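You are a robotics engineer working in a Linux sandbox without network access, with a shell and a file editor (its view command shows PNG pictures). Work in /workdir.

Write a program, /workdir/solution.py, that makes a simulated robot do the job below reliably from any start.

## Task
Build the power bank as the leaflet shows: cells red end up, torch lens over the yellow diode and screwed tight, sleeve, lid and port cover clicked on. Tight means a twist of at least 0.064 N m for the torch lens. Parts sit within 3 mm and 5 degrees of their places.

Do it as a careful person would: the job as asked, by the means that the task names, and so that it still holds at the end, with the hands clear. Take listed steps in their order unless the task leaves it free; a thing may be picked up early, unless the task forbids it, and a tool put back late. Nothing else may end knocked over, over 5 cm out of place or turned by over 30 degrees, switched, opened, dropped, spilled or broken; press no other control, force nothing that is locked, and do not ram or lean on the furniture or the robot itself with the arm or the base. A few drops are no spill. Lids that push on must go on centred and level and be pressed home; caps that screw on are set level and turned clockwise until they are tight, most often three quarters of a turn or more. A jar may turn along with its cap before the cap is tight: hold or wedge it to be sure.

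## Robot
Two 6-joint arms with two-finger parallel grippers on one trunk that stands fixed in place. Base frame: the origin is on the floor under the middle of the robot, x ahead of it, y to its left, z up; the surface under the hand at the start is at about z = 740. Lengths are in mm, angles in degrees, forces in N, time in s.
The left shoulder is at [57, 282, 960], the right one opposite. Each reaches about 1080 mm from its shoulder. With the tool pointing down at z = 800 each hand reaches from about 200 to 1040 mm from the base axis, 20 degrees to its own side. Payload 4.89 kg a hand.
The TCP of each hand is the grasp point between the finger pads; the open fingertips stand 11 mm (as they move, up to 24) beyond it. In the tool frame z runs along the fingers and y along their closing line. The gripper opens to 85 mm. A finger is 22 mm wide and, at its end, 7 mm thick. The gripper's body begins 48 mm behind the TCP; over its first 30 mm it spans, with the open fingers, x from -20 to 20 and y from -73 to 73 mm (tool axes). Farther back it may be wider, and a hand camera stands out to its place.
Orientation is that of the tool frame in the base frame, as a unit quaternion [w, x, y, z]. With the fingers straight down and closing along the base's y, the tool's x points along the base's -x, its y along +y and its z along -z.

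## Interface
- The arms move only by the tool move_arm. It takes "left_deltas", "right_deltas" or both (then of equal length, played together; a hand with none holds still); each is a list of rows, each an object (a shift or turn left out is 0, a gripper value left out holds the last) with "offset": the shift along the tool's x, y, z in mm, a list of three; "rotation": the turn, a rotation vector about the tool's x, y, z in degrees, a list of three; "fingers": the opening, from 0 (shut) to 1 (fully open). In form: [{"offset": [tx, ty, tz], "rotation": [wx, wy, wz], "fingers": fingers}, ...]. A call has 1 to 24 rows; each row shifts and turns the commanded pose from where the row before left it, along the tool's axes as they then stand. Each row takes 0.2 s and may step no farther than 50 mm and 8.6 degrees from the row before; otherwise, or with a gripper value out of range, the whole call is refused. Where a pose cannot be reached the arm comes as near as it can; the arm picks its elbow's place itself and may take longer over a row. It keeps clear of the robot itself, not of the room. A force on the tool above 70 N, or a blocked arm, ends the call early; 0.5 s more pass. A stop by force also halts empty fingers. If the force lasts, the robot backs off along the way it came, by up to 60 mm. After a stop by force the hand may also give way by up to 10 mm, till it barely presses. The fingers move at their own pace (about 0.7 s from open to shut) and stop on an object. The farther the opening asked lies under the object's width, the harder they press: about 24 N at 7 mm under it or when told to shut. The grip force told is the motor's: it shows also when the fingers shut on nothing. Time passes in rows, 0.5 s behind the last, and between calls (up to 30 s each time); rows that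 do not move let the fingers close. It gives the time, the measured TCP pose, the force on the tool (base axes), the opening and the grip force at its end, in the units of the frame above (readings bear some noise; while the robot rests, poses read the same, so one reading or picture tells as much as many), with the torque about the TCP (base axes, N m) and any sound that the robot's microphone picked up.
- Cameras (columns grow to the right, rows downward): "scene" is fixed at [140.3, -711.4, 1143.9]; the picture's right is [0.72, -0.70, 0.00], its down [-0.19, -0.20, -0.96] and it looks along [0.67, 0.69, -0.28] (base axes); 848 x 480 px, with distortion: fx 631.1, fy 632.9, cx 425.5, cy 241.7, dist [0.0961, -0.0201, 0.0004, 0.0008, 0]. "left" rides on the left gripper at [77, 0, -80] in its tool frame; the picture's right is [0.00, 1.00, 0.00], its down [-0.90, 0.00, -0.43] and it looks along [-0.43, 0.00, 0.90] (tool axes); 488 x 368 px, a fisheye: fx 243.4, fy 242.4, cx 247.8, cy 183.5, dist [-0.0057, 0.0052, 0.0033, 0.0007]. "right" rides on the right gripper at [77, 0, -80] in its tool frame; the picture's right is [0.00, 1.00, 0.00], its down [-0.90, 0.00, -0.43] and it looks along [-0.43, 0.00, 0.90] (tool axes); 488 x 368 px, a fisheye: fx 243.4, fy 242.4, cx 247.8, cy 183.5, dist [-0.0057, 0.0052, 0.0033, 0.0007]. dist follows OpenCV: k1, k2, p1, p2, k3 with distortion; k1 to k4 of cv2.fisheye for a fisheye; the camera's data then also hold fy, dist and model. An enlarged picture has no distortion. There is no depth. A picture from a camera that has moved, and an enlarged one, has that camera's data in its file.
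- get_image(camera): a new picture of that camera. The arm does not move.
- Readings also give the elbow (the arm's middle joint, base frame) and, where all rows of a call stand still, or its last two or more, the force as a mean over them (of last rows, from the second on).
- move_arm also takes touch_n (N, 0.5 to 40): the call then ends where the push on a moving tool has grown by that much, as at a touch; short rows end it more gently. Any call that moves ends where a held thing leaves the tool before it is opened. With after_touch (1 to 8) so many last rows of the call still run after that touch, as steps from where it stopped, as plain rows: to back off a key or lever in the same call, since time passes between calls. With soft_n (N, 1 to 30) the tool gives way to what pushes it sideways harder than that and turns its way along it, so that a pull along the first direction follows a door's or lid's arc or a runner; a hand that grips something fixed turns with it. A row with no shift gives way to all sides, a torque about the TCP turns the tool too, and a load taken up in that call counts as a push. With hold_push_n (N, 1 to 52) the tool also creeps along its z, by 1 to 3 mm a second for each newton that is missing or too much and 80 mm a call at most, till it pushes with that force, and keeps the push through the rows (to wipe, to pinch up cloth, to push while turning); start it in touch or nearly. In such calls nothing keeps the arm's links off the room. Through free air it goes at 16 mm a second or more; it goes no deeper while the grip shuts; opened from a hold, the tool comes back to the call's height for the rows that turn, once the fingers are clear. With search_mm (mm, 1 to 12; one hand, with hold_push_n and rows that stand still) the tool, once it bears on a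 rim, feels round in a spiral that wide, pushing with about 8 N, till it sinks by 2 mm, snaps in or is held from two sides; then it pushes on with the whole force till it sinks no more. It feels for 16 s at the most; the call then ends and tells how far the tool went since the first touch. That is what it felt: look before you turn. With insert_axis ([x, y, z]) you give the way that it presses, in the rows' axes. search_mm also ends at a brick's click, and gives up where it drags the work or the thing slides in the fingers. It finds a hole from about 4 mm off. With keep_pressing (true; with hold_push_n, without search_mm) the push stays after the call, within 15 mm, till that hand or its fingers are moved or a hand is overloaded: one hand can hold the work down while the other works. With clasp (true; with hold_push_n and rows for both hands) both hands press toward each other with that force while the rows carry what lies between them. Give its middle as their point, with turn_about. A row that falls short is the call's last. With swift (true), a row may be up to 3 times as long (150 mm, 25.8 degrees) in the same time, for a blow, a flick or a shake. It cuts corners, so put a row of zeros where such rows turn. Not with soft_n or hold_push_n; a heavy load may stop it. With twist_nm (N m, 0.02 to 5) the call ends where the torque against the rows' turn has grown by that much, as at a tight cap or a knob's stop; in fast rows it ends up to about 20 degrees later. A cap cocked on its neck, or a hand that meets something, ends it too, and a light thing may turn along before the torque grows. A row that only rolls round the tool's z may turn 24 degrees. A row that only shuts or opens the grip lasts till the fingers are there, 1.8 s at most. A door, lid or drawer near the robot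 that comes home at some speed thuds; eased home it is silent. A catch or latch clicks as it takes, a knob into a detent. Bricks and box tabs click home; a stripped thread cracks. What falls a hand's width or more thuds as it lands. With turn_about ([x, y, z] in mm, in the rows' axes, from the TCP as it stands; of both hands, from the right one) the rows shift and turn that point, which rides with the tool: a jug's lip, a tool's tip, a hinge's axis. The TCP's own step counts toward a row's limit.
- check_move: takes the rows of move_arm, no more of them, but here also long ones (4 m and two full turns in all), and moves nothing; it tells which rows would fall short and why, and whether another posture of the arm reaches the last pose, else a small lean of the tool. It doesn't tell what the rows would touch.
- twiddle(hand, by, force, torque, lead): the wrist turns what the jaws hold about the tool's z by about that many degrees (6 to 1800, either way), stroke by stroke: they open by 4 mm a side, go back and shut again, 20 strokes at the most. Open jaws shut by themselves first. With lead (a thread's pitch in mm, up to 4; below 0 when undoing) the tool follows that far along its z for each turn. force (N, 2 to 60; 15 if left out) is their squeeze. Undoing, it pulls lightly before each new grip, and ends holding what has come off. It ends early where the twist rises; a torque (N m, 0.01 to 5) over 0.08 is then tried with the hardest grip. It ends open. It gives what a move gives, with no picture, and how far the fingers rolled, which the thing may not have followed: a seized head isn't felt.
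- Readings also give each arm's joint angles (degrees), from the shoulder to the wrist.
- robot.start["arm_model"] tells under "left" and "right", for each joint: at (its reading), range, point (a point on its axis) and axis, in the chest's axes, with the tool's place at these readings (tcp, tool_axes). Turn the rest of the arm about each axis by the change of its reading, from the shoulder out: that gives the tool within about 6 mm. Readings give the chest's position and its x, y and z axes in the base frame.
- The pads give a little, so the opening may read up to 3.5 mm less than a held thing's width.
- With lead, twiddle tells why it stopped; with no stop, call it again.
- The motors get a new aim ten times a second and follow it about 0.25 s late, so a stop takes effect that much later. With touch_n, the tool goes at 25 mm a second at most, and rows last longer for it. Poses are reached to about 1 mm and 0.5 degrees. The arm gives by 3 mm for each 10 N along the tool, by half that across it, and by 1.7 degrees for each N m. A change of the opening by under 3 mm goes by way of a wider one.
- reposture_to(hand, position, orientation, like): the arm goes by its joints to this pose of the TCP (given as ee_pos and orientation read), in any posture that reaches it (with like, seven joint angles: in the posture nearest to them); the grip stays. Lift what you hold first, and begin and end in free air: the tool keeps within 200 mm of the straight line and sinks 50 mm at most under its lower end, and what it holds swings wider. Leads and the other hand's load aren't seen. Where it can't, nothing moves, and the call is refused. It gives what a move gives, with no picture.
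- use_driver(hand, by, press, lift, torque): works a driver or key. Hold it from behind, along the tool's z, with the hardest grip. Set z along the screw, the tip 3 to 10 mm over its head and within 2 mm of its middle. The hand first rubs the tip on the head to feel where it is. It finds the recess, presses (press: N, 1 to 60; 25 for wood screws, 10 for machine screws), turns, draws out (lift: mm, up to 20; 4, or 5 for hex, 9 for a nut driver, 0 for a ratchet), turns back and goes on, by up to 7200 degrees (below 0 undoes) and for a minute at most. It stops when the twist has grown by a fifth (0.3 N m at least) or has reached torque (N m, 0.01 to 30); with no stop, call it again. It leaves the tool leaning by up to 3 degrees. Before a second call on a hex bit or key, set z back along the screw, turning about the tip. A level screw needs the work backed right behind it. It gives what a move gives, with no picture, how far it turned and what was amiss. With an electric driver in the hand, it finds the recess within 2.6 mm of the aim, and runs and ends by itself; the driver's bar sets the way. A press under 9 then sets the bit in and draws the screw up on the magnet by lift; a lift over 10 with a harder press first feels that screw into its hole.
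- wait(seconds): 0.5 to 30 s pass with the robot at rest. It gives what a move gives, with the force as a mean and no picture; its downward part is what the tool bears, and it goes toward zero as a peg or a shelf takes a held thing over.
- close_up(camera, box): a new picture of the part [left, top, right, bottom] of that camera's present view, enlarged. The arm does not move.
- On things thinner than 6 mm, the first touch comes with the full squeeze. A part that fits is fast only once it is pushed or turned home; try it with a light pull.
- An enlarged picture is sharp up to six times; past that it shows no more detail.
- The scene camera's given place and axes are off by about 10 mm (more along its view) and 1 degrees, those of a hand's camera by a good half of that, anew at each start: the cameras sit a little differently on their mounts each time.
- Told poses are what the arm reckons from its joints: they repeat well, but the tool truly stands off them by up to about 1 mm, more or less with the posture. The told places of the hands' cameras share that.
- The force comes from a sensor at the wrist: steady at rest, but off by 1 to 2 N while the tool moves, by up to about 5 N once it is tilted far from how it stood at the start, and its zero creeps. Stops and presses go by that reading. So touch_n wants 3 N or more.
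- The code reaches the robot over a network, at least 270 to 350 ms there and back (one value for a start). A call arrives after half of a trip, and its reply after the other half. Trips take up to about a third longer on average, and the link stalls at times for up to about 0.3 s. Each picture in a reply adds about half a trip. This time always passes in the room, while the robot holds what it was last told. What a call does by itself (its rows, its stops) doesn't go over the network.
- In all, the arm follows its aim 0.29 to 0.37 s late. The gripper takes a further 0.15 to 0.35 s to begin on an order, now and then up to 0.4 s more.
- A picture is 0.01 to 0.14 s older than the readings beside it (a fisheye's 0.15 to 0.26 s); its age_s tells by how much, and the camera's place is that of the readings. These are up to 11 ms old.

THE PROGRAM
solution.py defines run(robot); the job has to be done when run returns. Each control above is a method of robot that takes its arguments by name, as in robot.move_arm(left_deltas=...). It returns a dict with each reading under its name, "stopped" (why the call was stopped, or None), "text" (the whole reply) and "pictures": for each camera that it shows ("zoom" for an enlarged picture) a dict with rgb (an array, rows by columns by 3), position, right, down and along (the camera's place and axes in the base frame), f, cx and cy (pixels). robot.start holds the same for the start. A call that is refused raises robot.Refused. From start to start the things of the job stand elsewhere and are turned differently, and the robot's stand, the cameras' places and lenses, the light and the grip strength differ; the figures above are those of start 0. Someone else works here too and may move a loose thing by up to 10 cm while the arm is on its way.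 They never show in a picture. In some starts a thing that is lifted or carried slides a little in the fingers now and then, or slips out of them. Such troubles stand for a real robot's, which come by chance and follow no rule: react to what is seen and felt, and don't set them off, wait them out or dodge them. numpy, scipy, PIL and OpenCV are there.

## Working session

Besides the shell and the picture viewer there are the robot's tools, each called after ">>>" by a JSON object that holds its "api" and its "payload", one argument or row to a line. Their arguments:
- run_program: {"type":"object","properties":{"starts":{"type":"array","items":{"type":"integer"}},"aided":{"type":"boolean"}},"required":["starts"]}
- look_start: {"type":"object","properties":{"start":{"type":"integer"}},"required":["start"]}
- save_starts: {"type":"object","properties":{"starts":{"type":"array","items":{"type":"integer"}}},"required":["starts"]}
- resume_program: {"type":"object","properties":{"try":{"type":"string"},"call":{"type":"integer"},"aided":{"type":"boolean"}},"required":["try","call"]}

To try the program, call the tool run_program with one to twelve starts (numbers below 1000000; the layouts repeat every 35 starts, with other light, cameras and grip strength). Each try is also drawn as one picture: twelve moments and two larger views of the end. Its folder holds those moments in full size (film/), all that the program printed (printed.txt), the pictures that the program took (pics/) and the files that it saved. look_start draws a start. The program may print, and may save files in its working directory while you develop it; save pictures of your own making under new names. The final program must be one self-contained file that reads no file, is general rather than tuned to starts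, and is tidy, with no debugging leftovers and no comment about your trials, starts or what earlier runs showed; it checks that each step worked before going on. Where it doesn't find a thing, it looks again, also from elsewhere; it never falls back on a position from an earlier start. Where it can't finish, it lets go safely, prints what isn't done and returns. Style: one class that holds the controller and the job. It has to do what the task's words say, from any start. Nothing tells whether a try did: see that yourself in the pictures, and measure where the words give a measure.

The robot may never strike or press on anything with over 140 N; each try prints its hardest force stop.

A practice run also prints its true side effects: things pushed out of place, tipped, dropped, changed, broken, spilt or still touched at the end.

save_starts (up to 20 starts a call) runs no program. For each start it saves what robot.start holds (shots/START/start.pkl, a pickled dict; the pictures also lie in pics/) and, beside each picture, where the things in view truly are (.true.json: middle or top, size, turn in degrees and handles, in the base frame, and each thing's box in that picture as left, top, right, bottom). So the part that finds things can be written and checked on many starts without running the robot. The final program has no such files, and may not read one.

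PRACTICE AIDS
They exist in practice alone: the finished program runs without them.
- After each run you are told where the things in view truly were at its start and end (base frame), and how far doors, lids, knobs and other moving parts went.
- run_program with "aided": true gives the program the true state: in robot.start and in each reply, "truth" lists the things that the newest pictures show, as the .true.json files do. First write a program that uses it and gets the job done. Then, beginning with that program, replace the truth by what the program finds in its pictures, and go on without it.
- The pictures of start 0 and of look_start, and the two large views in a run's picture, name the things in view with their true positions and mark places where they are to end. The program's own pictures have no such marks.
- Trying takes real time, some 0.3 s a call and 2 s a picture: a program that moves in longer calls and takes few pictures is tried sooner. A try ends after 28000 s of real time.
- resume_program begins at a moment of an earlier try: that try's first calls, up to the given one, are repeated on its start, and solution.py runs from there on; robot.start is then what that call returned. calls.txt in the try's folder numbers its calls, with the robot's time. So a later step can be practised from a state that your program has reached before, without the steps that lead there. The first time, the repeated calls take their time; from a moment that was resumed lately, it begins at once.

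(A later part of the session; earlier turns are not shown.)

```bash
cd /workdir; cat src/a_geometry.py src/b_parts.py
```

```text
"""Builds the power bank of the leaflet with two arms and their hand cameras.

Lengths are in mm, angles in degrees and forces in N. Poses are 4 x 4 matrices. A part's own
frame lies in the middle of its underside, with x along its long side and z up.
"""
import itertools
import re
from types import SimpleNamespace as Record

import cv2
import numpy as np
from scipy.optimize import least_squares
from scipy.spatial.transform import Rotation

inv = np.linalg.inv
norm = np.linalg.norm

UP = np.array([0.0, 0.0, 1.0])
FINGERS_DOWN = np.diag([-1.0, 1.0, -1.0, 1.0])


# Poses

def frame(position, axes):
    pose = np.eye(4)
    pose[:3, :3], pose[:3, 3] = axes, position
    return pose


def rigid(x=0.0, y=0.0, z=0.0, yaw=0.0, pitch=0.0):
    cy, sy = np.cos(np.radians(yaw)), np.sin(np.radians(yaw))
    cp, sp = np.cos(np.radians(pitch)), np.sin(np.radians(pitch))
    return np.array([[cy * cp, -sy, cy * sp, x], [sy * cp, cy, sy * sp, y],
                     [-sp, 0, cp, z], [0, 0, 0, 1]])


def nudge(change):
    """The pose of a shift and a rotation vector, given as six numbers."""
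    return frame(change[:3], cv2.Rodrigues(np.radians(change[3:6]))[0])


def shifted(pose, shift):
    return frame(pose[:3, 3] + shift, pose[:3, :3])


def carried(pose, points):
    return np.asarray(points) @ pose[:3, :3].T + pose[:3, 3]


def unit(vectors):
    return vectors / (norm(vectors, axis=-1, keepdims=True) + 1e-12)


def turn_between(first, second):
    """The rotation vector from one pose to another, in the first one's axes."""
    return Rotation.from_matrix(first[:3, :3].T @ second[:3, :3]).as_rotvec(degrees=True)


def heading(vector):
    return np.degrees(np.arctan2(vector[1], vector[0]))


def slant(first, second=UP):
    return np.degrees(np.arccos(np.clip(first @ second, -1, 1)))


def wrapped(angle):
    return (angle + 180) % 360 - 180


# Solids: rows of middle (3), axes (9), half sizes (3) and whether it is a cylinder (1)

NOTHING = np.empty((0, 16))


def block(xs, ys, zs, cylinder=False):
    spans = np.array([xs, ys, zs], float)
    return np.r_[spans.mean(1), np.eye(3).ravel(), abs(spans[:, 1] - spans[:, 0]) / 2, cylinder][None]


def slab(length, width, low, high, x=0.0, y=0.0, cylinder=False):
    return block((x - length / 2, x + length / 2), (y - width / 2, y + width / 2), (low, high), cylinder)


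def post(diameter, low, high, x=0.0, y=0.0):
    return slab(diameter, diameter, low, high, x, y, cylinder=True)


def walls(length, width, low, high, thickness):
    return np.vstack([slab(thickness, width, low, high, x=s * (length - thickness) / 2) for s in (-1, 1)]
                     + [slab(length, thickness, low, high, y=s * (width - thickness) / 2) for s in (-1, 1)])


def posed(pose, solids):
    axes = solids[:, 3:12].reshape(-1, 3) @ pose[:3, :3].T
    return np.c_[carried(pose, solids[:, :3]), axes.reshape(-1, 9), solids[:, 12:]]


def grown(solids, margin):
    return np.c_[solids[:, :12], np.maximum(solids[:, 12:15] + margin, 0.01), solids[:, 15]]


def extent(solids, directions):
    """How far each solid reaches from its middle along each of its directions."""
    spans = abs(directions @ solids[:, 3:12].reshape(-1, 3, 3).transpose(0, 2, 1)) * solids[:, None, 12:15]
    across = np.where(solids[:, 15:] > 0, np.hypot(spans[..., 0], spans[..., 1]), spans[..., 0] + spans[..., 1])
    return across + spans[..., 2]


def lowest(solids):
    return (solids[:, 2] - extent(solids, UP[None, None])[:, 0]).min()


def clearance(movers, obstacles, enough=30.0):
    """A lower bound of the distance between two sets of solids; below zero they overlap."""
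    sizes = [extent(solids, np.eye(3)[None]) for solids in (movers, obstacles)]
    rough = abs(movers[:, None, :3] - obstacles[None, :, :3]) - sizes[0][:, None] - sizes[1][None]
    i, j = np.nonzero(rough.max(2) < enough)
    if not len(i):
        return enough
    first, second = movers[i], obstacles[j]
    a, b = first[:, 3:12].reshape(-1, 3, 3), second[:, 3:12].reshape(-1, 3, 3)
    crossed = unit(np.cross(a[:, :, None], b[:, None]).reshape(-1, 9, 3))
    directions = np.concatenate([a, b, crossed], 1)
    apart = abs((directions * (first[:, None, :3] - second[:, None, :3])).sum(2))
    gaps = apart - extent(first, directions) - extent(second, directions)
    return min(enough, np.where(norm(directions, axis=2) > 0.5, gaps, -np.inf).max(1).min())


def hidden(points, eye, solids):
    """Which of the points the solids hide from the eye."""
    around, size = np.vstack([points, eye]), extent(solids, np.eye(3)[None])
    solids = solids[((solids[:, :3] + size > around.min(0)) & (solids[:, :3] - size < around.max(0))).all(1)]
    axes = solids[:, 3:12].reshape(-1, 3, 3)
    start = np.einsum("sij,sj->si", axes, eye - solids[:, :3]) / solids[:, 12:15]
    ray = ((points - eye) @ axes.reshape(-1, 3).T).reshape(len(points), len(solids), 3) / solids[:, 12:15] + 1e-12
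    low, high = (-np.sign(ray) - start) / ray, (np.sign(ray) - start) / ray
    enter, leave = np.maximum(low.max(2), 0), np.minimum(high.min(2), 0.995)
    nearest = -(ray[..., :2] * start[:, :2]).sum(2) / (ray[..., :2] ** 2).sum(2)
    off_axis = norm(start[:, :2] + np.clip(nearest, enter, leave)[..., None] * ray[..., :2], axis=2)
    return ((enter < leave) & ((solids[:, 15] == 0) | (off_axis < 1))).any(1)


# Edges: rows of point (3), tangent (3), the normal of a face that has to show (3) and of one that must not (3),
# the colour that is stronger inside (3), the radius of a curved silhouette, its weight, its play and the least
# purity of that colour (1 each)

BRIGHT = np.array([1, 1, 1]) / 3
RED = np.array([1.0, -1.0, 0.0])
GREEN = np.array([-1.0, 1.0, 0.0])
BLUE = np.array([-1.0, 0.0, 1.0])
WHITE = np.array([0.0, 0.0, 1.0])
WARM = np.array([1.0, 0.0, 0.0])
NEAR, FAR = 1, -1


def edges(points, tangents, colour, side=0, face=UP, back=0 * UP, radius=0.0, weight=1.0, play=0.3, purity=-1.0):
    """Edges on a face, or those of a level rim that show on its near or its far side."""
    tangents = np.broadcast_to(unit(np.asarray(tangents, float)), points.shape)
    outward, column = np.cross(tangents, UP), np.ones((len(points), 1))
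    face, back = {0: (face, back), NEAR: (outward, back), FAR: (face, outward)}[side]
    return np.c_[points, tangents, column * face, column * back, column * (*colour, radius, weight, play, purity)]


def moved(pose, rows):
    return np.c_[carried(pose, rows[:, :3]), (rows[:, 3:12].reshape(-1, 3) @ pose[:3, :3].T).reshape(-1, 9), rows[:, 12:]]


def line(start, end, colour, spacing=4.0, **style):
    way = np.subtract(end, start)
    count = max(2, round(norm(way) / spacing))
    return edges(start + (np.arange(count)[:, None] + 0.5) / count * way, way, colour, **style)


def ring(radius, z, colour, x=0.0, y=0.0, count=12, **style):
    angles = (np.arange(count) + 0.5) * 2 * np.pi / count
    cos, sin = np.cos(angles), np.sin(angles)
    return edges(np.c_[x + radius * cos, y + radius * sin, z + 0 * cos], np.c_[-sin, cos, 0 * cos], colour, **style)


def border(length, width, z, colour, corner=4.0, x=0.0, y=0.0, **style):
    a, b = length / 2, width / 2
    sides = [((corner - a, -b), (a - corner, -b)), ((a, corner - b), (a, b - corner)),
             ((a - corner, b), (corner - a, b)), ((-a, b - corner), (-a, corner - b))]
    return np.vstack([line((x + p[0], y + p[1], z), (x + q[0], y + q[1], z), colour, **style) for p, q in sides])


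def outline(length, width, low, high, colour, **style):
    return np.vstack([border(length, width, high, colour, side=FAR, **style),
                      border(length, width, low, colour, side=NEAR, **style)])


def box_silhouette(length, width, low, high, colour, rounding=0.0, skirt=None, **style):
    """The edges of a box against what is behind it, from whichever side it is seen; a skirt is a smaller rim below it."""
    rims = np.divide([rim for rim in (skirt, (length, width, low), (length, width, high)) if rim], (2, 2, 1))
    creases = []
    for yaw in range(0, 360, 90):
        outward, along = rigid(yaw=yaw)[:3, :2].T
        middles = rims * (outward + UP)
        faces = [-UP, *np.cross(along, np.diff(middles, axis=0)), UP]
        creases += [(middle, along * (rim - 3), pair, 0) for middle, rim, pair in zip(middles, rims, zip(faces, faces[1:]))]
        corner = (outward + along) * (rims[-1] - rounding) + (low + high) / 2 * UP
        creases.append((corner, max((high - low) / 2 - 3, 1) * UP, (outward, along), rounding))
    return np.vstack([line(middle - way, middle + way, colour, face=face, back=back, radius=radius, play=0.7, **style)
                      for middle, span, pair, radius in creases for face, back in itertools.permutations(pair)
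                      for way in [span * np.sign(np.cross(face, back) @ span)]])


def flanks(radius, low, high, colour, **style):
    """The two straight edges of a cylinder."""
    return np.vstack([line(a * UP, b * UP, colour, face=0 * UP, radius=radius, **style) for a, b in ((low, high), (high, low))])


def underneath(rows):
    return moved(rigid(pitch=180), rows)


def printed_frame(length, width, z, **style):
    return np.vstack([border(length + s, width + s, z, s * BRIGHT, play=1.0, weight=0.6, **style) for s in (-1, 1)])


BORES = [(21.4 * i, 10.7 * j) for j in (1, -1) for i in range(-2, 3)]
PEGS = (-32.1, 32.1)
NECK, PORTS = 38.0, -26.2


def plate_edges(colour):
    pads = np.vstack([ring(5.05, 2.2, -colour, x, y) for x, y in BORES])
    return [outline(107, 42.8, 0, 2, colour), pads[abs(pads[:, 3]) > 0.6]]


def jig_edges():
    blocks = outline(129.3, 64.75, 2.4, 6.6, RED, corner=1.5, spacing=2, radius=1)
    return [blocks[(abs(blocks[:, 0]) > 42) & (abs(blocks[:, 1]) > 14)]]


def cell_top(x=0.0, y=0.0, play=0.3):
    return np.vstack([ring(7.5, 65.5, RED, x, y, 20, play=play), ring(4.1, 66, -RED, x, y, play=play)])


def cell_side():
    green = dict(play=0.6, purity=0.05)
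    return np.vstack([ring(9.1, 59.7, RED, count=32, side=NEAR, play=0.6, purity=0.25),
                      flanks(9, 60, 63.5, RED, spacing=2, purity=0.25), flanks(9, 2, 58, GREEN, **green),
                      ring(8.8, 1.5, GREEN, count=24, side=NEAR, back=-UP, **green),
                      underneath(ring(8.8, -1.5, GREEN, count=24, side=FAR, **green))])


def lens_band():
    """The chrome band of a lens on its side, and the bore in the end that mirrors the ground."""
    silver, style = BLUE + BRIGHT / 3, dict(count=32, play=0.7, side=NEAR)
    return np.vstack([ring(12.1, 0, silver, **style), ring(12.1, 13.8, -silver, **style),
                      flanks(12.2, 1, 13, silver, play=0.7, weight=0.3),
                      underneath(ring(8, 0, BLUE - BRIGHT / 2, count=20, play=0.7, weight=2))])


def logo():
    """The two lines of white print, which tell the sleeve's top from its bottom."""
    lines = np.vstack([line((x * half, -26, z), (-x * half, -26, z), WHITE, 2.5, face=np.array([0, -1, 0]), play=0.6)
                       for half, z, x in ((26, 27.6, -1), (26, 35.1, 1), (24, 45.4, -1), (24, 56.2, 1))])
    return np.vstack([lines, moved(rigid(yaw=180), lines)])


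def kind(name, height, period, solids, *looks, **fallen):
    """A kind of part: the turn after which it is the same again, its solids and its edges.

    looks are ways in which it shows from above; the other sets of edges serve when it has fallen over.
    """
    solids = np.vstack(solids)
    tilts = {"upright": (0, 50), "all_round": (10, 180), "on_side": (50, 120), "upside_down": (150, 180)}
    models = [Record(edges=np.vstack(rows), solids=grown(solids, -1), height=height, relief=10, tilts=tilts[way])
              for way, rows in [("upright", look) for look in looks] + list(fallen.items())]
    return Record(name=name, height=height, period=period, solids=solids, looks=models[:len(looks)], models=models)


def deep_holder(free):
    """The deep holder of which only the free bores look dark."""
    filled = len(BORES) - len(free)
    bores = [ring(9.6, 30, -BRIGHT, x, y, 12 + filled) for x, y in free]
    webs = [slab(110, 2, 0, 30)] + [slab(2, 46, 0, 30, x + 10.7) for x, _ in BORES[:4]]
    return kind("deep holder", 30, 180, [walls(110, 46, 0, 30, 2)] + webs,
                bores + [border(110, 46, 30, -BRIGHT, side=FAR, weight=0 if filled else 0.5)],
                all_round=bores + [box_silhouette(110, 46, 0, 30, -BRIGHT)])


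CONTACT_HOLES = np.vstack([ring(5.2, 11.5, -WHITE, x, y, 8) for x, y in BORES])
KINDS = {kind.name: kind for kind in (
    kind("jig", 7, 180, [slab(130, 66, 0, 5), walls(116, 52, 0, 10, 2)], jig_edges()),
    kind("minus plate", 2, 180, [slab(107, 42.8, 0, 2)], plate_edges(BLUE)),
    deep_holder(BORES),
    kind("cell", 65, 0, [post(18, 0, 65)],
         [cell_top(), ring(9, 1.6, GREEN, count=24, side=NEAR, weight=0), flanks(9.2, 2, 54, GREEN, weight=0)],
         all_round=[cell_side(), ring(7.5, 65.3, RED, count=8, weight=0.5)]),
    kind("cell pack", 65, 180, [slab(104, 40, 0, 65)], [cell_top(x, y, 1.0) for x, y in BORES]),
    kind("shallow holder", 11.5, 180,
         [walls(110, 46, 0, 11.5, 2), slab(110, 46, 9.5, 11.5)] + [post(4, 11.5, 19.5, x) for x in PEGS],
         [CONTACT_HOLES, border(110, 46, 11.5, WHITE)],
         all_round=[CONTACT_HOLES, box_silhouette(110, 46, 0, 11.5, WHITE)]
         + [underneath(ring(9.5, 0, -WHITE, x, y)) for x, y in BORES]),
    kind("plus plate", 2, 180, [slab(107, 42.8, 0, 2)], plate_edges(RED)),
    kind("circuit board", 1.6, 360, [slab(98, 36, 0, 1.6), post(11.6, 1.6, 4.5, 42.4)],
         [outline(98.1, 36.2, 1, 1.7, GREEN, corner=2), ring(5.5, 5.4, WARM, 42.4, count=24, side=FAR),
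          ring(5.5, 1.6, WARM, 42.4, count=24, side=NEAR)]),
    kind("sleeve", 74, 180, [walls(116, 52, 0, 74, 2)],
         [outline(116.1, 51.7, 0.5, 74.1, RED, corner=6), border(111.2, 46.7, 74, -WARM, corner=5)],
         all_round=[box_silhouette(116, 52, 0.4, 73.6, RED, 6), logo()]),
    kind("lid", 14, 360, [slab(116, 52, 5, 14), slab(111, 47, 0, 5), post(14, 14, 20, NECK)],
         [border(115.9, 51.5, 13.5, -BRIGHT, corner=6, side=FAR), ring(6.9, 20.1, BRIGHT, NECK, count=20, side=FAR),
          printed_frame(27.9, 35, 14, x=-25.9)]
         + [printed_frame(12.3, 5.4, 14, x=-25.9, y=y, corner=1.5) for y in (-6.6, 6.6)],
         all_round=[box_silhouette(116, 51.6, 5.3, 13.5, -BRIGHT, 4, (110.5, 46.5, 0)), printed_frame(27.9, 35, 14, x=-25.9)]),
    kind("torch lens", 15, 0, [post(25, 0, 14)],
         [ring(9.5, 15.1, 3 * GREEN, count=24), ring(11.8, 14.9, BLUE + BRIGHT / 3, count=24, side=FAR)],
         [ring(11.95, 14.3, WHITE, count=24)],
         on_side=[lens_band()],
         upside_down=[underneath(ring(12.75, 0, WHITE, count=24, play=0.7)),
                      underneath(ring(8, 0, -BRIGHT, count=24, side=FAR, play=0.5))]),
    kind("port cover", 4, 180, [slab(34, 26, 0, 4), slab(24, 12, 4, 14)], [outline(33.6, 25.8, 1, 4.2, RED, spacing=2)],
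         all_round=[box_silhouette(33.8, 25.8, 0, 4, RED, 3, spacing=2), box_silhouette(24, 12, 4, 14, RED, spacing=2, weight=0.3)]),
)}
```

```bash
cd /workdir; cat src/c_vision.py
```

```text
# Matching edge models to pictures

def make_view(picture, mount, blockers):
    """A close-up with the camera's corrected pose and the solids that may block its sight."""
    left, _, right = np.linalg.svd(np.array([picture["right"], picture["down"], picture["along"]]).T)
    camera = frame(picture["position"], left @ right) @ mount
    image = cv2.GaussianBlur(picture["rgb"].astype(np.float32), (0, 0), 0.8)
    return Record(image=image, camera=camera, f=picture["f"], centre=(picture["cx"], picture["cy"]), blockers=blockers)


def pixels(view, points):
    seen = carried(inv(view.camera), points)
    return view.centre + view.f * seen[..., :2] / np.maximum(seen[..., 2:], 1.0)


def framed(view, points):
    spots = pixels(view, points)
    return ((spots > 3) & (spots < np.array(view.image.shape[1::-1]) - 4)).all(-1)


def colours_at(view, points, image=None):
    spots = pixels(view, points).astype(np.float32)
    if not spots.size:
        return np.zeros(points.shape)
    return cv2.remap(view.image if image is None else image, spots, None, cv2.INTER_LINEAR,
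                     borderMode=cv2.BORDER_REPLICATE)


def facing_edges(view, model, pose):
    """The model's edges as the camera would see them; normals lie across the line of sight."""
    points, tangents, faces, backs, colours, radii, weights, plays, purities = np.split(
        moved(pose, model.edges), [3, 6, 9, 12, 15, 16, 17, 18], axis=1)
    sight = view.camera[:3, 3] - points
    shows = ((faces * sight).sum(1) >= 0) & ((backs * sight).sum(1) <= 0)
    normals = unit(np.cross(tangents, sight))
    return Record(points=(points + radii * normals)[shows], tangents=tangents[shows], normals=normals[shows],
                  colours=colours[shows], weights=weights[shows, 0], plays=plays[shows, 0], purities=purities[shows, 0],
                  pixel=norm(sight[shows], axis=1) / view.f)


def find_edges(view, model, pose, reach, blockers):
    """How far from each edge of the model, along its normal, the picture shows that edge."""
    seen = facing_edges(view, model, pose)
    blockers = np.vstack([blockers, view.blockers, posed(pose, model.solids)])
    seen.visible = framed(view, seen.points) & ~hidden(seen.points + 0.5 * pose[:3, 2], view.camera[:3, 3], blockers)
    reach = np.maximum(reach, 2 * seen.pixel)[:, None]
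    offsets = np.linspace(-1, 1, 33) * reach
    track = seen.points[:, None] + offsets[..., None] * seen.normals[:, None]

    def contrast(direction, beside=0.0):
        step = (seen.pixel[:, None] * direction)[:, None]
        change = colours_at(view, track + beside - step) - colours_at(view, track + beside + step)
        return (change * seen.colours[:, None]).sum(2)

    along = (seen.pixel[:, None] * seen.tangents)[:, None]
    across = (contrast(seen.normals, along) + contrast(seen.normals, -along)) / 2
    peaks = (across[:, 1:-1] >= across[:, :-2]) & (across[:, 1:-1] > across[:, 2:])
    best = 1 + np.argmax(peaks * across[:, 1:-1] * np.exp(-np.linspace(-1, 1, 31) ** 2), 1)
    rows = np.arange(len(best))
    before, peak, after = (across[rows, best + k] for k in (-1, 0, 1))
    between = np.clip((before - after) / np.minimum(before - 2 * peak + after, -1e-6) / 2, -1, 1)
    seen.offsets = offsets[rows, best] + between * reach[:, 0] / 16
    inside = colours_at(view, (track[rows, best] - 2 * seen.pixel[:, None] * seen.normals)[:, None])[:, 0] + 1
    pure = (inside * seen.colours).sum(1) >= seen.purities * (inside * abs(seen.colours)).sum(1) - 0.01
    seen.found = (seen.visible & pure & peaks[rows, best - 1] & (peak > 3)
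                  & (abs(contrast(seen.tangents)[rows, best]) < 0.7 * peak))
    return seen


def robust_step(slopes, offsets, scale, spread, drift):
    """The change that best removes the offsets, given how far each unknown is expected to drift."""
    change = np.zeros(len(spread))
    noise = 0.15 * np.sqrt(max(len(offsets), 20) / 20)
    for _ in range(5):
        weights = 1 / (1 + ((offsets - slopes @ change) / scale) ** 2) / noise ** 2
        change = np.linalg.solve(slopes.T * weights @ slopes + np.diag(spread ** -2.0),
                                 slopes.T * weights @ offsets - drift / spread ** 2)
    return change


def edge_slopes(seen, pose):
    """How each found edge moves along its normal as everything shifts and turns about the pose."""
    normals, points = seen.normals[seen.found] @ pose[:3, :3], carried(inv(pose), seen.points[seen.found])
    return np.c_[normals, np.radians(np.cross(points, normals))]


def fit_model(views, model, pose, spread, others, mount_spread=None, reaches=(3, 2, 1.5, 1, 0.7, 0.7), least=0.4):
    """Refines a pose, and on request the camera's mount.

    The score is the share of the visible edges that agree; at least the given share of all edges counts as visible.
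    """
    spread = np.r_[spread, [1e-4] * 6 if mount_spread is None else mount_spread]
    drift, mount = np.zeros(12), np.eye(4)
    for reach in reaches:
        slopes, offsets, agreeing, visible, facing = [], [], 0, 0, 0
        for view in views:
            view = Record(**{**vars(view), "camera": view.camera @ mount})
            seen = find_edges(view, model, pose, reach, others)
            slopes.append(np.c_[edge_slopes(seen, pose), -edge_slopes(seen, view.camera)])
            offsets.append(seen.offsets[seen.found])
            agreeing += seen.weights @ (seen.found & (abs(seen.offsets) < seen.plays + 0.6 * seen.pixel))
            visible += seen.weights @ seen.visible
            facing += seen.weights.sum()
        change = robust_step(np.vstack(slopes), np.concatenate(offsets), reach / 3, spread, drift)
        pose, mount, drift = pose @ nudge(change[:6]), mount @ nudge(change[6:]), drift + change
    return Record(pose=pose, mount=mount, score=agreeing / max(visible, least * facing, 1), visible=visible / max(facing, 1))


def merit(fit):
    return fit.score * (2 + fit.visible)


def propose(view, model, guess, radius, yaws, count):
    """Poses within a radius of the guess, in its plane, at which the picture resembles the model."""
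    size = norm(model.edges[:, :2], axis=1).max() + 3
    step = (0.7 if size < 30 else 1.5) * (1.4 if radius > 100 else 1)
    plane = guess @ rigid(z=model.height)
    half, span = int(size / step) + 1, int(radius / step)
    ticks = np.arange(-half - span, half + span + 1) * step
    ground = carried(plane, np.dstack([*np.meshgrid(ticks, ticks), np.zeros((len(ticks),) * 2)]))
    blur = 0.4 * step * view.f / norm(view.camera[:3, 3] - plane[:3, 3])
    flat = colours_at(view, ground, cv2.GaussianBlur(view.image, (0, 0), blur))
    inside = framed(view, ground)[..., None]
    fields, scores, eye = {}, [], carried(inv(plane), view.camera[:3, 3])
    for yaw in yaws:
        seen = facing_edges(view, model, guess @ rigid(yaw=yaw))
        points, tangents = carried(inv(plane), seen.points), seen.tangents @ plane[:3, :3]
        level = (abs(points[:, 2]) < model.relief) & (seen.weights > 0)
        points = points + (eye - points) * (points[:, 2:] / (points[:, 2:] - eye[2]))
        cells = np.clip(np.round(points[:, :2] / step).astype(int) + half, 0, 2 * half)
        score = np.zeros((2 * span + 1,) * 2, np.float32)
        for colour in map(tuple, np.unique(seen.colours[level], axis=0)):
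            if colour not in fields:
                slope = np.dstack(np.gradient(flat @ colour)[::-1]) * inside
                slope /= np.hypot(norm(slope, axis=2, keepdims=True), 3)
                fields[colour] = cv2.GaussianBlur(slope.astype(np.float32), (0, 0), 0.7)
            mine = level & (seen.colours == colour).all(1)
            template = np.zeros((2 * half + 1, 2 * half + 1, 2), np.float32)
            np.add.at(template, (cells[mine, 1], cells[mine, 0]), np.c_[-tangents[mine, 1], tangents[mine, 0]])
            score += cv2.matchTemplate(fields[colour], template, cv2.TM_CCORR) / level.sum()
        scores.append(score)
    best = np.max(scores, 0)
    rows, columns = np.nonzero((best >= cv2.dilate(best, np.ones((9, 9)))) & (best > 0.2))
    return [guess @ rigid((columns[k] - span) * step, (rows[k] - span) * step,
                          yaw=yaws[np.argmax([score[rows[k], columns[k]] for score in scores])])
            for k in np.argsort(-best[rows, columns])[:count]]


def size_of(kind):
    return norm(kind.solids[:, 12:15].max(0))


def middle_of(kind, pose):
    return carried(pose, kind.height / 2 * UP)


def resting(kind, turn):
    """The pose over the ground of a part that is turned that way and touches it."""
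    x, y, _ = middle_of(kind, turn)
    return shifted(turn, (-x, -y, -lowest(posed(turn, kind.solids))))


def swung(kind, pose, turn):
    """The pose turned about the part's middle."""
    return pose @ rigid(z=kind.height / 2) @ nudge([0, 0, 0, *turn]) @ rigid(z=-kind.height / 2)


def fit_freely(views, kind, model, pose, others, reaches):
    spread = [15, 15, 15, 20, 20, 20 if kind.period else 0.001]
    fit = fit_model(views, model, pose, spread, others, reaches=reaches)
    fit.score *= model.tilts[0] - 15 < slant(fit.pose[:3, 2]) < model.tilts[1] + 15
    fit.model, fit.merit = model, merit(fit) * (0.9 if model.tilts[0] else 1)
    return fit


def glimpses(view, kind, grounds, radius, others):
    """How a part that may lie any way up on one of the grounds fits a picture."""
    turns = [(0, pitch, 0) for pitch in (0, 50, 90, 180)] + [(roll, 0, 0) for roll in (50, 90, 130) if kind.period]
    ways = [(model, turn) for model in kind.models for turn in turns if model.tilts[0] <= sum(turn) <= model.tilts[1]]
    leans = [(0, 0, 0)] + ([(0, 22, 0), (0, -22, 0), (22, 0, 0), (-22, 0, 0)] if size_of(kind) > 40 else [])
    core, fits = grown(kind.solids, -min(kind.height / 4, 4)), []
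    for (model, turn), ground in itertools.product(ways, grounds):
        rest = resting(kind, nudge([0, 0, 0, *turn]))
        flat, yaws, swings = model, np.arange(0, kind.period or 1, 5), leans
        if any(turn):
            flat = Record(edges=moved(rest, model.edges), height=1.5 * middle_of(kind, rest)[2], relief=100)
            yaws, swings = np.arange(0, 360, 6), leans + [(0, 0, 180)]
        proposed = [pose @ rest for pose in propose(view, flat, ground, radius, yaws, 30)]
        free = [pose for pose in proposed if clearance(posed(shifted(pose, 8 * UP), core), others) > -3]
        fits += [fit_freely([view], kind, model, swung(kind, pose, swing @ rest[:3, :3]), others, (7, 5, 3, 2, 1.5, 1))
                 for pose in free[:4 if size_of(kind) > 40 else 10] for swing in swings]
    return fits


def score_if_rocking(views, fit, others):
    """The score of a lying round part, which may have rolled a little from picture to picture."""
    singles = [fit_model([view], fit.model, fit.pose, [2, 2, 0.3, 1, 1, 0.001], others, reaches=(4, 3, 2, 1.5, 1, 1))
               for view in views]
    return max(fit.score, np.median([single.score for single in singles]) - 0.05)
```

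```bash
cd /workdir; cat src/d_robot.py src/e_job.py
```

```text
# The hand and the arm

WRIST_TO_TCP, WRIST_LINK, SIDE_OFFSET, FULL_STRETCH = 242.0, 100.0, 134.0, 817.0
PALM = slab(40, 146, -100, -48)
HAND_BODY = np.vstack([PALM, post(76, -150, -88), block((-54, -20), (-20, 20), (-115, -72)),
                       block((38, 101), (-15, 15), (-112, -74)), post(92, -295, -150)])


def finger_length(opening):
    """How far the fingertips stand beyond the TCP."""
    return np.interp(opening, [0, 18, 36, 46, 60, 85], [24.1, 24.4, 23.2, 21.7, 19.1, 11.1])


def finger_solids(opening, closing_to=85.0):
    tip, inner = finger_length(min(opening, closing_to)), min(opening, closing_to) / 2
    sections = ((11, 8, tip - 10, tip), (11, 13, tip - 37, tip - 10), (20, 30, -48, tip - 36))
    return np.vstack([block((-x, x), (side * inner, side * (opening / 2 + thickness)), (back, front))
                      for side in (-1, 1) for x, thickness, back, front in sections])


def hand_solids(opening, closing_to=85.0):
    return np.vstack([finger_solids(opening, closing_to), HAND_BODY])


def posture(arm, pose):
    """The stretch that is left, the turn of the last joint and the wrist's height over the shoulder."""
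    wrist = pose[:3, 3] - WRIST_TO_TCP * pose[:3, 2] - arm.base
    azimuth = np.arctan2(wrist[1], wrist[0]) + arm.side * np.arcsin(SIDE_OFFSET / np.hypot(wrist[0], wrist[1]))
    outward = np.array([np.cos(azimuth), np.sin(azimuth), 0])
    link = unit((pose[:3, 2] @ outward) * UP - pose[2, 2] * outward)
    joint = wrist - WRIST_LINK * link
    return Record(slack=FULL_STRETCH - np.hypot(joint @ outward, joint[2]), outward=outward,
                  roll=np.degrees(np.arctan2(-pose[:3, 1] @ link, -pose[:3, 0] @ link)), height=min(wrist[2], joint[2]))


def within_reach(arm, pose, slack=4.0):
    """The pose, drawn towards the shoulder as far as the arm needs."""
    for _ in range(5):
        joints = posture(arm, pose)
        if joints.slack > slack - 0.1:
            break
        pose = shifted(pose, (joints.slack - slack) * joints.outward)
    return pose


def between(arm, start, end, spacing):
    """Poses from start to end that keep the last joint within its range."""
    rolls = np.array([posture(arm, start).roll, posture(arm, end).roll])
    first, last = start @ rigid(yaw=rolls[0]), end @ rigid(yaw=rolls[1])
    shift, turn = end[:3, 3] - start[:3, 3], turn_between(first, last)
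    count = 1 + int(max(norm(shift) / spacing, (norm(turn) + abs(rolls[1] - rolls[0])) / 8))
    return [shifted(first, t * shift) @ nudge(np.r_[0, 0, 0, t * turn]) @ rigid(yaw=-rolls @ (1 - t, t))
            for t in np.linspace(0, 1, count + 1)]


def column(arm, pose, rise):
    """Poses that lead from above down to a pose, without moving along the fingers' closing line."""
    way = unit(UP - pose[2, 1] * pose[:3, 1])
    return [within_reach(arm, shifted(pose, way * height), 2)
            for height in np.linspace(rise, 0, 2 + int(max(rise, 0) / 25))]


def rows_through(start, route, step):
    """The rows of move_arm for a route of poses and finger openings, and the pose after each row."""
    rows, reached = [], []
    for end in route:
        if np.isscalar(end):
            rows.append({"fingers": min(end / 85, 1.0)})
            reached.append(start)
            continue
        shift, turn = end[:3, 3] - start[:3, 3], turn_between(start, end)
        count = 1 + int(max(norm(shift) / (step + 0.01), norm(turn) / 8.4))
        for k in range(count):
            before, after = (shifted(start, shift * t) @ nudge(np.r_[0, 0, 0, turn * t])
                             for t in (k / count, (k + 1) / count))
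            rows.append({"offset": (shift @ before[:3, :3] / count).tolist(), "rotation": (turn / count).tolist()})
            reached.append(after)
        start = end
    return rows, reached


# The job

def grip(width, top, tips, span=0.0, fitting=(-1, -1), base=rigid(), scrapes=False):
    """A way to take a part: between faces that far apart and that high, up to span beside their middle.

    tips are the heights of the fingertips, in order of preference. fitting is the hand's greatest tilt and
    shift for fitting the part; without it the grip only serves to move the part. The fingers come down
    the z of the base, a frame in the part's own, and close along its y. In a grip that scrapes,
    the corners of the tilted fingers feel for the ground and close along it.
    """
    return Record(width=width, top=top, tips=tips, span=span, fitting=fitting, base=base, scrapes=scrapes)


def thin_grips(width, top):
    return [grip(width, top, (-2.5,), 42, (24, 30)), grip(width, top, (-0.6,), 42, (24, 30), scrapes=True)]


GRIPS = {"minus plate": thin_grips(42.8, 2),
         "deep holder": [grip(46, 30, (14, 20), 45, (24, 30))],
         "cell": [grip(18, 65, (49,), fitting=(24, 0))],
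         "shallow holder": [grip(46, 11.5, (3, 5.5, 7.5), 45, (24, 30))],
         "plus plate": thin_grips(42.8, 2),
         "circuit board": thin_grips(36, 1.6),
         "sleeve": [grip(52, 74, (54,), 45, (16, 15))],
         "lid": [grip(52, 14, (6.5, 1), 45, (16, 15))],
         "torch lens": [grip(25, 14, (3,), fitting=(0, 0))],
         "port cover": [grip(12, 14, (4.2,), fitting=(16, 0)), grip(24, 14, (4.2,), base=rigid(yaw=90))]}


def step(name, on, z, lead, x=0.0, y=0.0, yaw=0.0, ledge=-np.inf, falls=False, clicks=0.0, pull=0.0, screws=False):
    """A part's place over the mat, centred on the part that it goes on.

    lead is how far it slides in, ledge how high over that place the fingertips have to stop,
    falls whether it drops the rest of the way, clicks the hardest push for its catch, and pull
    how far the hand pulls to try that catch.
    """
    return Record(name=name, on=KINDS[on] if isinstance(on, str) else on, offset=rigid(x, y, z, yaw),
                  lead=lead, ledge=ledge, falls=falls, clicks=clicks, pull=pull, screws=screws)


STEPS = [step("minus plate", "jig", 4, 0, ledge=7.5, falls=True),
         step("deep holder", "jig", 6, 4),
         *[step("cell", deep_holder(BORES[count:]), 6, 12, x, y, ledge=67, falls=True) for count, (x, y) in enumerate(BORES)],
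         step("shallow holder", "cell pack", 61.5, 9.5),
         step("plus plate", "shallow holder", 73, 6, ledge=0),
         step("circuit board", "plus plate", 75, 4, ledge=0),
         step("sleeve", "circuit board", 10, 68, clicks=20, pull=3.5),
         step("lid", "sleeve", 79.5, 5, clicks=24, pull=3.5),
         step("torch lens", "lid", 93.5, 7, NECK, screws=True),
         step("port cover", "lid", 93.5, 3, PORTS, yaw=90, clicks=11)]
LEVELS = {"jig": 0.0, "cell pack": 6.0, **{step.name: step.offset[2, 3] for step in STEPS}}
FEELING = [(0, 0), (1, 0), (-1, 0), (0, 1), (0, -1), (1.5, 1.5), (-1.5, 1.5), (-1.5, -1.5), (1.5, -1.5)]
THREAD_LENGTH, THREAD_PITCH = 2.8, 1.0

# The bench around the jig, with x away from the robot and z from the mat up

TABLE_HEIGHT, MAT = 740.0, Record(xs=(-158, 116), ys=(-364, 350), thickness=8.0)
FLOOR = np.vstack([block((-500, 600), (-900, 900), (-60, -MAT.thickness)), block(MAT.xs, MAT.ys, (-30, 0))])
RACK = np.vstack([walls(30, 212, 0, 20, 5)] + [slab(30, 22, 0, 20, y=y) for y in (-63, -21, 21, 63)]
                 + [slab(30, 12, 0, 20, y=y) for y in (-100, 100)])
STANDS = np.vstack([posed(rigid(x, 216), RACK) for x in (-120, -60)]
                   + [slab(length, 6, 0, 8, x, y + side * apart) for side in (-1, 1)
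                      for length, x, y, apart in ((34, -105, -155, 40), (34, -23, -295, 45), (30, 60, -155, 42))])
LEAFLET = posed(rigid(156, 33, -MAT.thickness, pitch=-50.5), block((0, 345), (-212, 212), (-6, 0)))
FURNITURE = np.vstack([LEAFLET, block((165, 375), (-179, 245), (-8, 0)), block((115, 119), (-358, -282), (0, 57)),
                       block((-220, 30), (-700, -389), (-8, 44)), block((-195, 5), (-680, -415), (0, 140)),
                       block((25, 310), (-700, -398), (-8, 15)),
                       block((-120, 180), (366, 600), (-8, 44)), block((-95, 155), (395, 580), (0, 110))])
OVER_THE_JIG = slab(112, 48, 0, 200)
PUT_DOWN_SPOTS = [(x, y) for x in (-235, -300) for y in (0, 130, -130, 260, -260)]

# Where the cameras look, and by how much the hand is turned for it

SURVEYS = [[(x, y, 0) for y in (-290, -100, 90, 280) for x in (-185, 25)],
           [(x, y, 50) for y in (-320, -170, 0, 170, 300) for x in (-90, 140)]]
SEARCH = [(x, y, turn) for turn in (0, 60, -60) for y in (200, 380, 0, -200, -380) for x in (-90, 100, -300)]
FAR_SEARCH = [(-280, y, turn) for turn in (0, 60) for y in (580, -580)]

CRUISE = Record(height=82.0, step=45.0)
CARRY = Record(height=20.0, step=20.0)
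STEEPEST_TILT = 55.0
GOOD_SCORE, FAIR_SCORE, FAINT_SCORE = 0.75, 0.68, 0.5
LENS_TORQUE = 0.09
ATTEMPTS = 20

UPRIGHT, UPSIDE_DOWN = [rigid()], [rigid(pitch=180)]
ON_END = [rigid(pitch=pitch) for pitch in (90, -90)]
ON_SIDE = [nudge([0, 0, 0, roll, 0, 0]) for roll in (90, -90)]
LEANING = [rigid(pitch=45) @ rigid(yaw=yaw) for yaw in (0, 90, 180, 270)]
ON_RIDGE = [nudge([0, 0, 0, roll, 0, 0]) for roll in (126, -126)]


def same_poses(kind, pose):
    """All poses in which a part would look the same."""
    return [pose @ rigid(yaw=yaw) for yaw in range(0, 360, kind.period or 15)]


def nearest(poses, wanted):
    return max(poses, key=lambda pose: np.trace(pose[:3, :3].T @ wanted[:3, :3]))


def sits(kind, pose, place, above=2.7):
    """Whether a part is in its place, its underside at most that much too high or too low."""
    error = inv(place) @ nearest(same_poses(kind, pose), place)
    half = kind.solids[:, 12:14].max(0)
    corners = np.array([(x * half[0], y * half[1], 0) for x in (-1, 1) for y in (-1, 1)])
    turn = norm(turn_between(np.eye(4), error)) if kind.period else slant(error[:3, 2])
    return norm(middle_of(kind, error)[:2]) < 2.7 and abs(carried(error, corners)[:, 2]).max() < above and turn < 4


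def downward(tools):
    return tools[tools[:, 2, 2] < -np.cos(np.radians(STEEPEST_TILT))]


def placing_tools(places, hold):
    """Poses of the tool that bring a held part to one of the places with the fingers on either side of it."""
    tools = downward(places @ inv(hold))
    return tools[abs(tools[:, 2, 1]) < 0.2]


def fallen_grips(kind, turn):
    """Ways to take a part that lies turned that way."""
    length, width, top = abs(turn[:3, :3]) @ (*2 * kind.solids[:, 12:14].max(0), kind.height)
    base, tip = rigid(z=kind.height / 2) @ inv(turn) @ rigid(z=-top / 2), max(top / 2 - 7, top - 30)
    return [grip(across, top, (tip, tip + 2.5), max(along / 2 - 12, 6), base=base @ rigid(yaw=yaw))
            for yaw, along, across in ((0, length, width), (90, width, length)) if across < 76]


def grips_from_above(part):
    """The grips that suit a part as it lies. A thin part with one long edge propped up is taken with level fingers."""
    kind, up = part.kind, part.pose[2, :3]
    grips = GRIPS[kind.name] + [grip for turn in ON_END + ON_SIDE + UPSIDE_DOWN for grip in fallen_grips(kind, turn)]
    if kind.height < 3 and 0.08 < abs(up[1]) < 0.5 and abs(up[0]) < 0.1:
        ground = rigid(*part.pose[:2, 3], lowest(posed(part.pose, kind.solids)), heading(part.pose[:3, 0]))
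        grips.append(grip(grips[0].width, grips[0].top, (-0.6,), 42, base=inv(part.pose) @ ground, scrapes=True))
    return [grip for grip in grips if slant(grip.base[:3, 2], up) < 60]


def grasps(part, fitting):
    """Poses of the tool in a part's frame for fitting it or for only moving it, the handiest first.

    A hand that leans reaches farther; the part then settles square between the fingers.
    """
    kind, found = part.kind, []
    for grip in grips_from_above(part):
        steepest, farthest = grip.fitting if fitting else (48, grip.span)
        shifts = np.linspace(-grip.span, grip.span, 7) if grip.span else [0]
        yaws = (0, 180) if kind.period == 360 or slant(grip.base[:3, 2]) > 1 else (0,)
        for tilt, lean, shift, (rank, tip), spare, yaw in itertools.product(
                range(-48, 49, 8), (0,) if fitting else (0, -7, 7), shifts, enumerate(grip.tips), (16, 8), yaws):
            sag = (grip.width + spare + 16) / 2 * np.sin(np.radians(abs(lean)))
            if (abs(tilt) > steepest or abs(shift) > farthest or grip.scrapes and abs(tilt) < 16
                    or lean and (not kind.period or tip + 1.7 * sag > grip.top - 3)):
                continue
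            middle = grip.base @ rigid(z=tip + sag + 11 * np.sin(np.radians(abs(tilt))), yaw=yaw) @ rigid(shift) @ FINGERS_DOWN
            hand = rigid(pitch=tilt) @ rigid(z=-finger_length(grip.width))
            cost = abs(tilt) / 2.5 + 1.5 * abs(lean) + abs(shift) / 4 + (shift / 15) ** 2 + 3 * rank + (16 - spare) / 2
            tool = shifted(middle @ nudge([0, 0, 0, lean, 0, 0]) @ hand, 3 * grip.scrapes * UP)
            hold = inv(middle @ hand) @ (grip.base if grip.scrapes else rigid())
            found.append(Record(tool=tool, hold=hold, cost=cost + 12 * grip.scrapes, scrapes=grip.scrapes,
                                width=grip.width, opening=min(grip.width + spare, 85)))
    return sorted(found, key=lambda grasp: grasp.cost)
```

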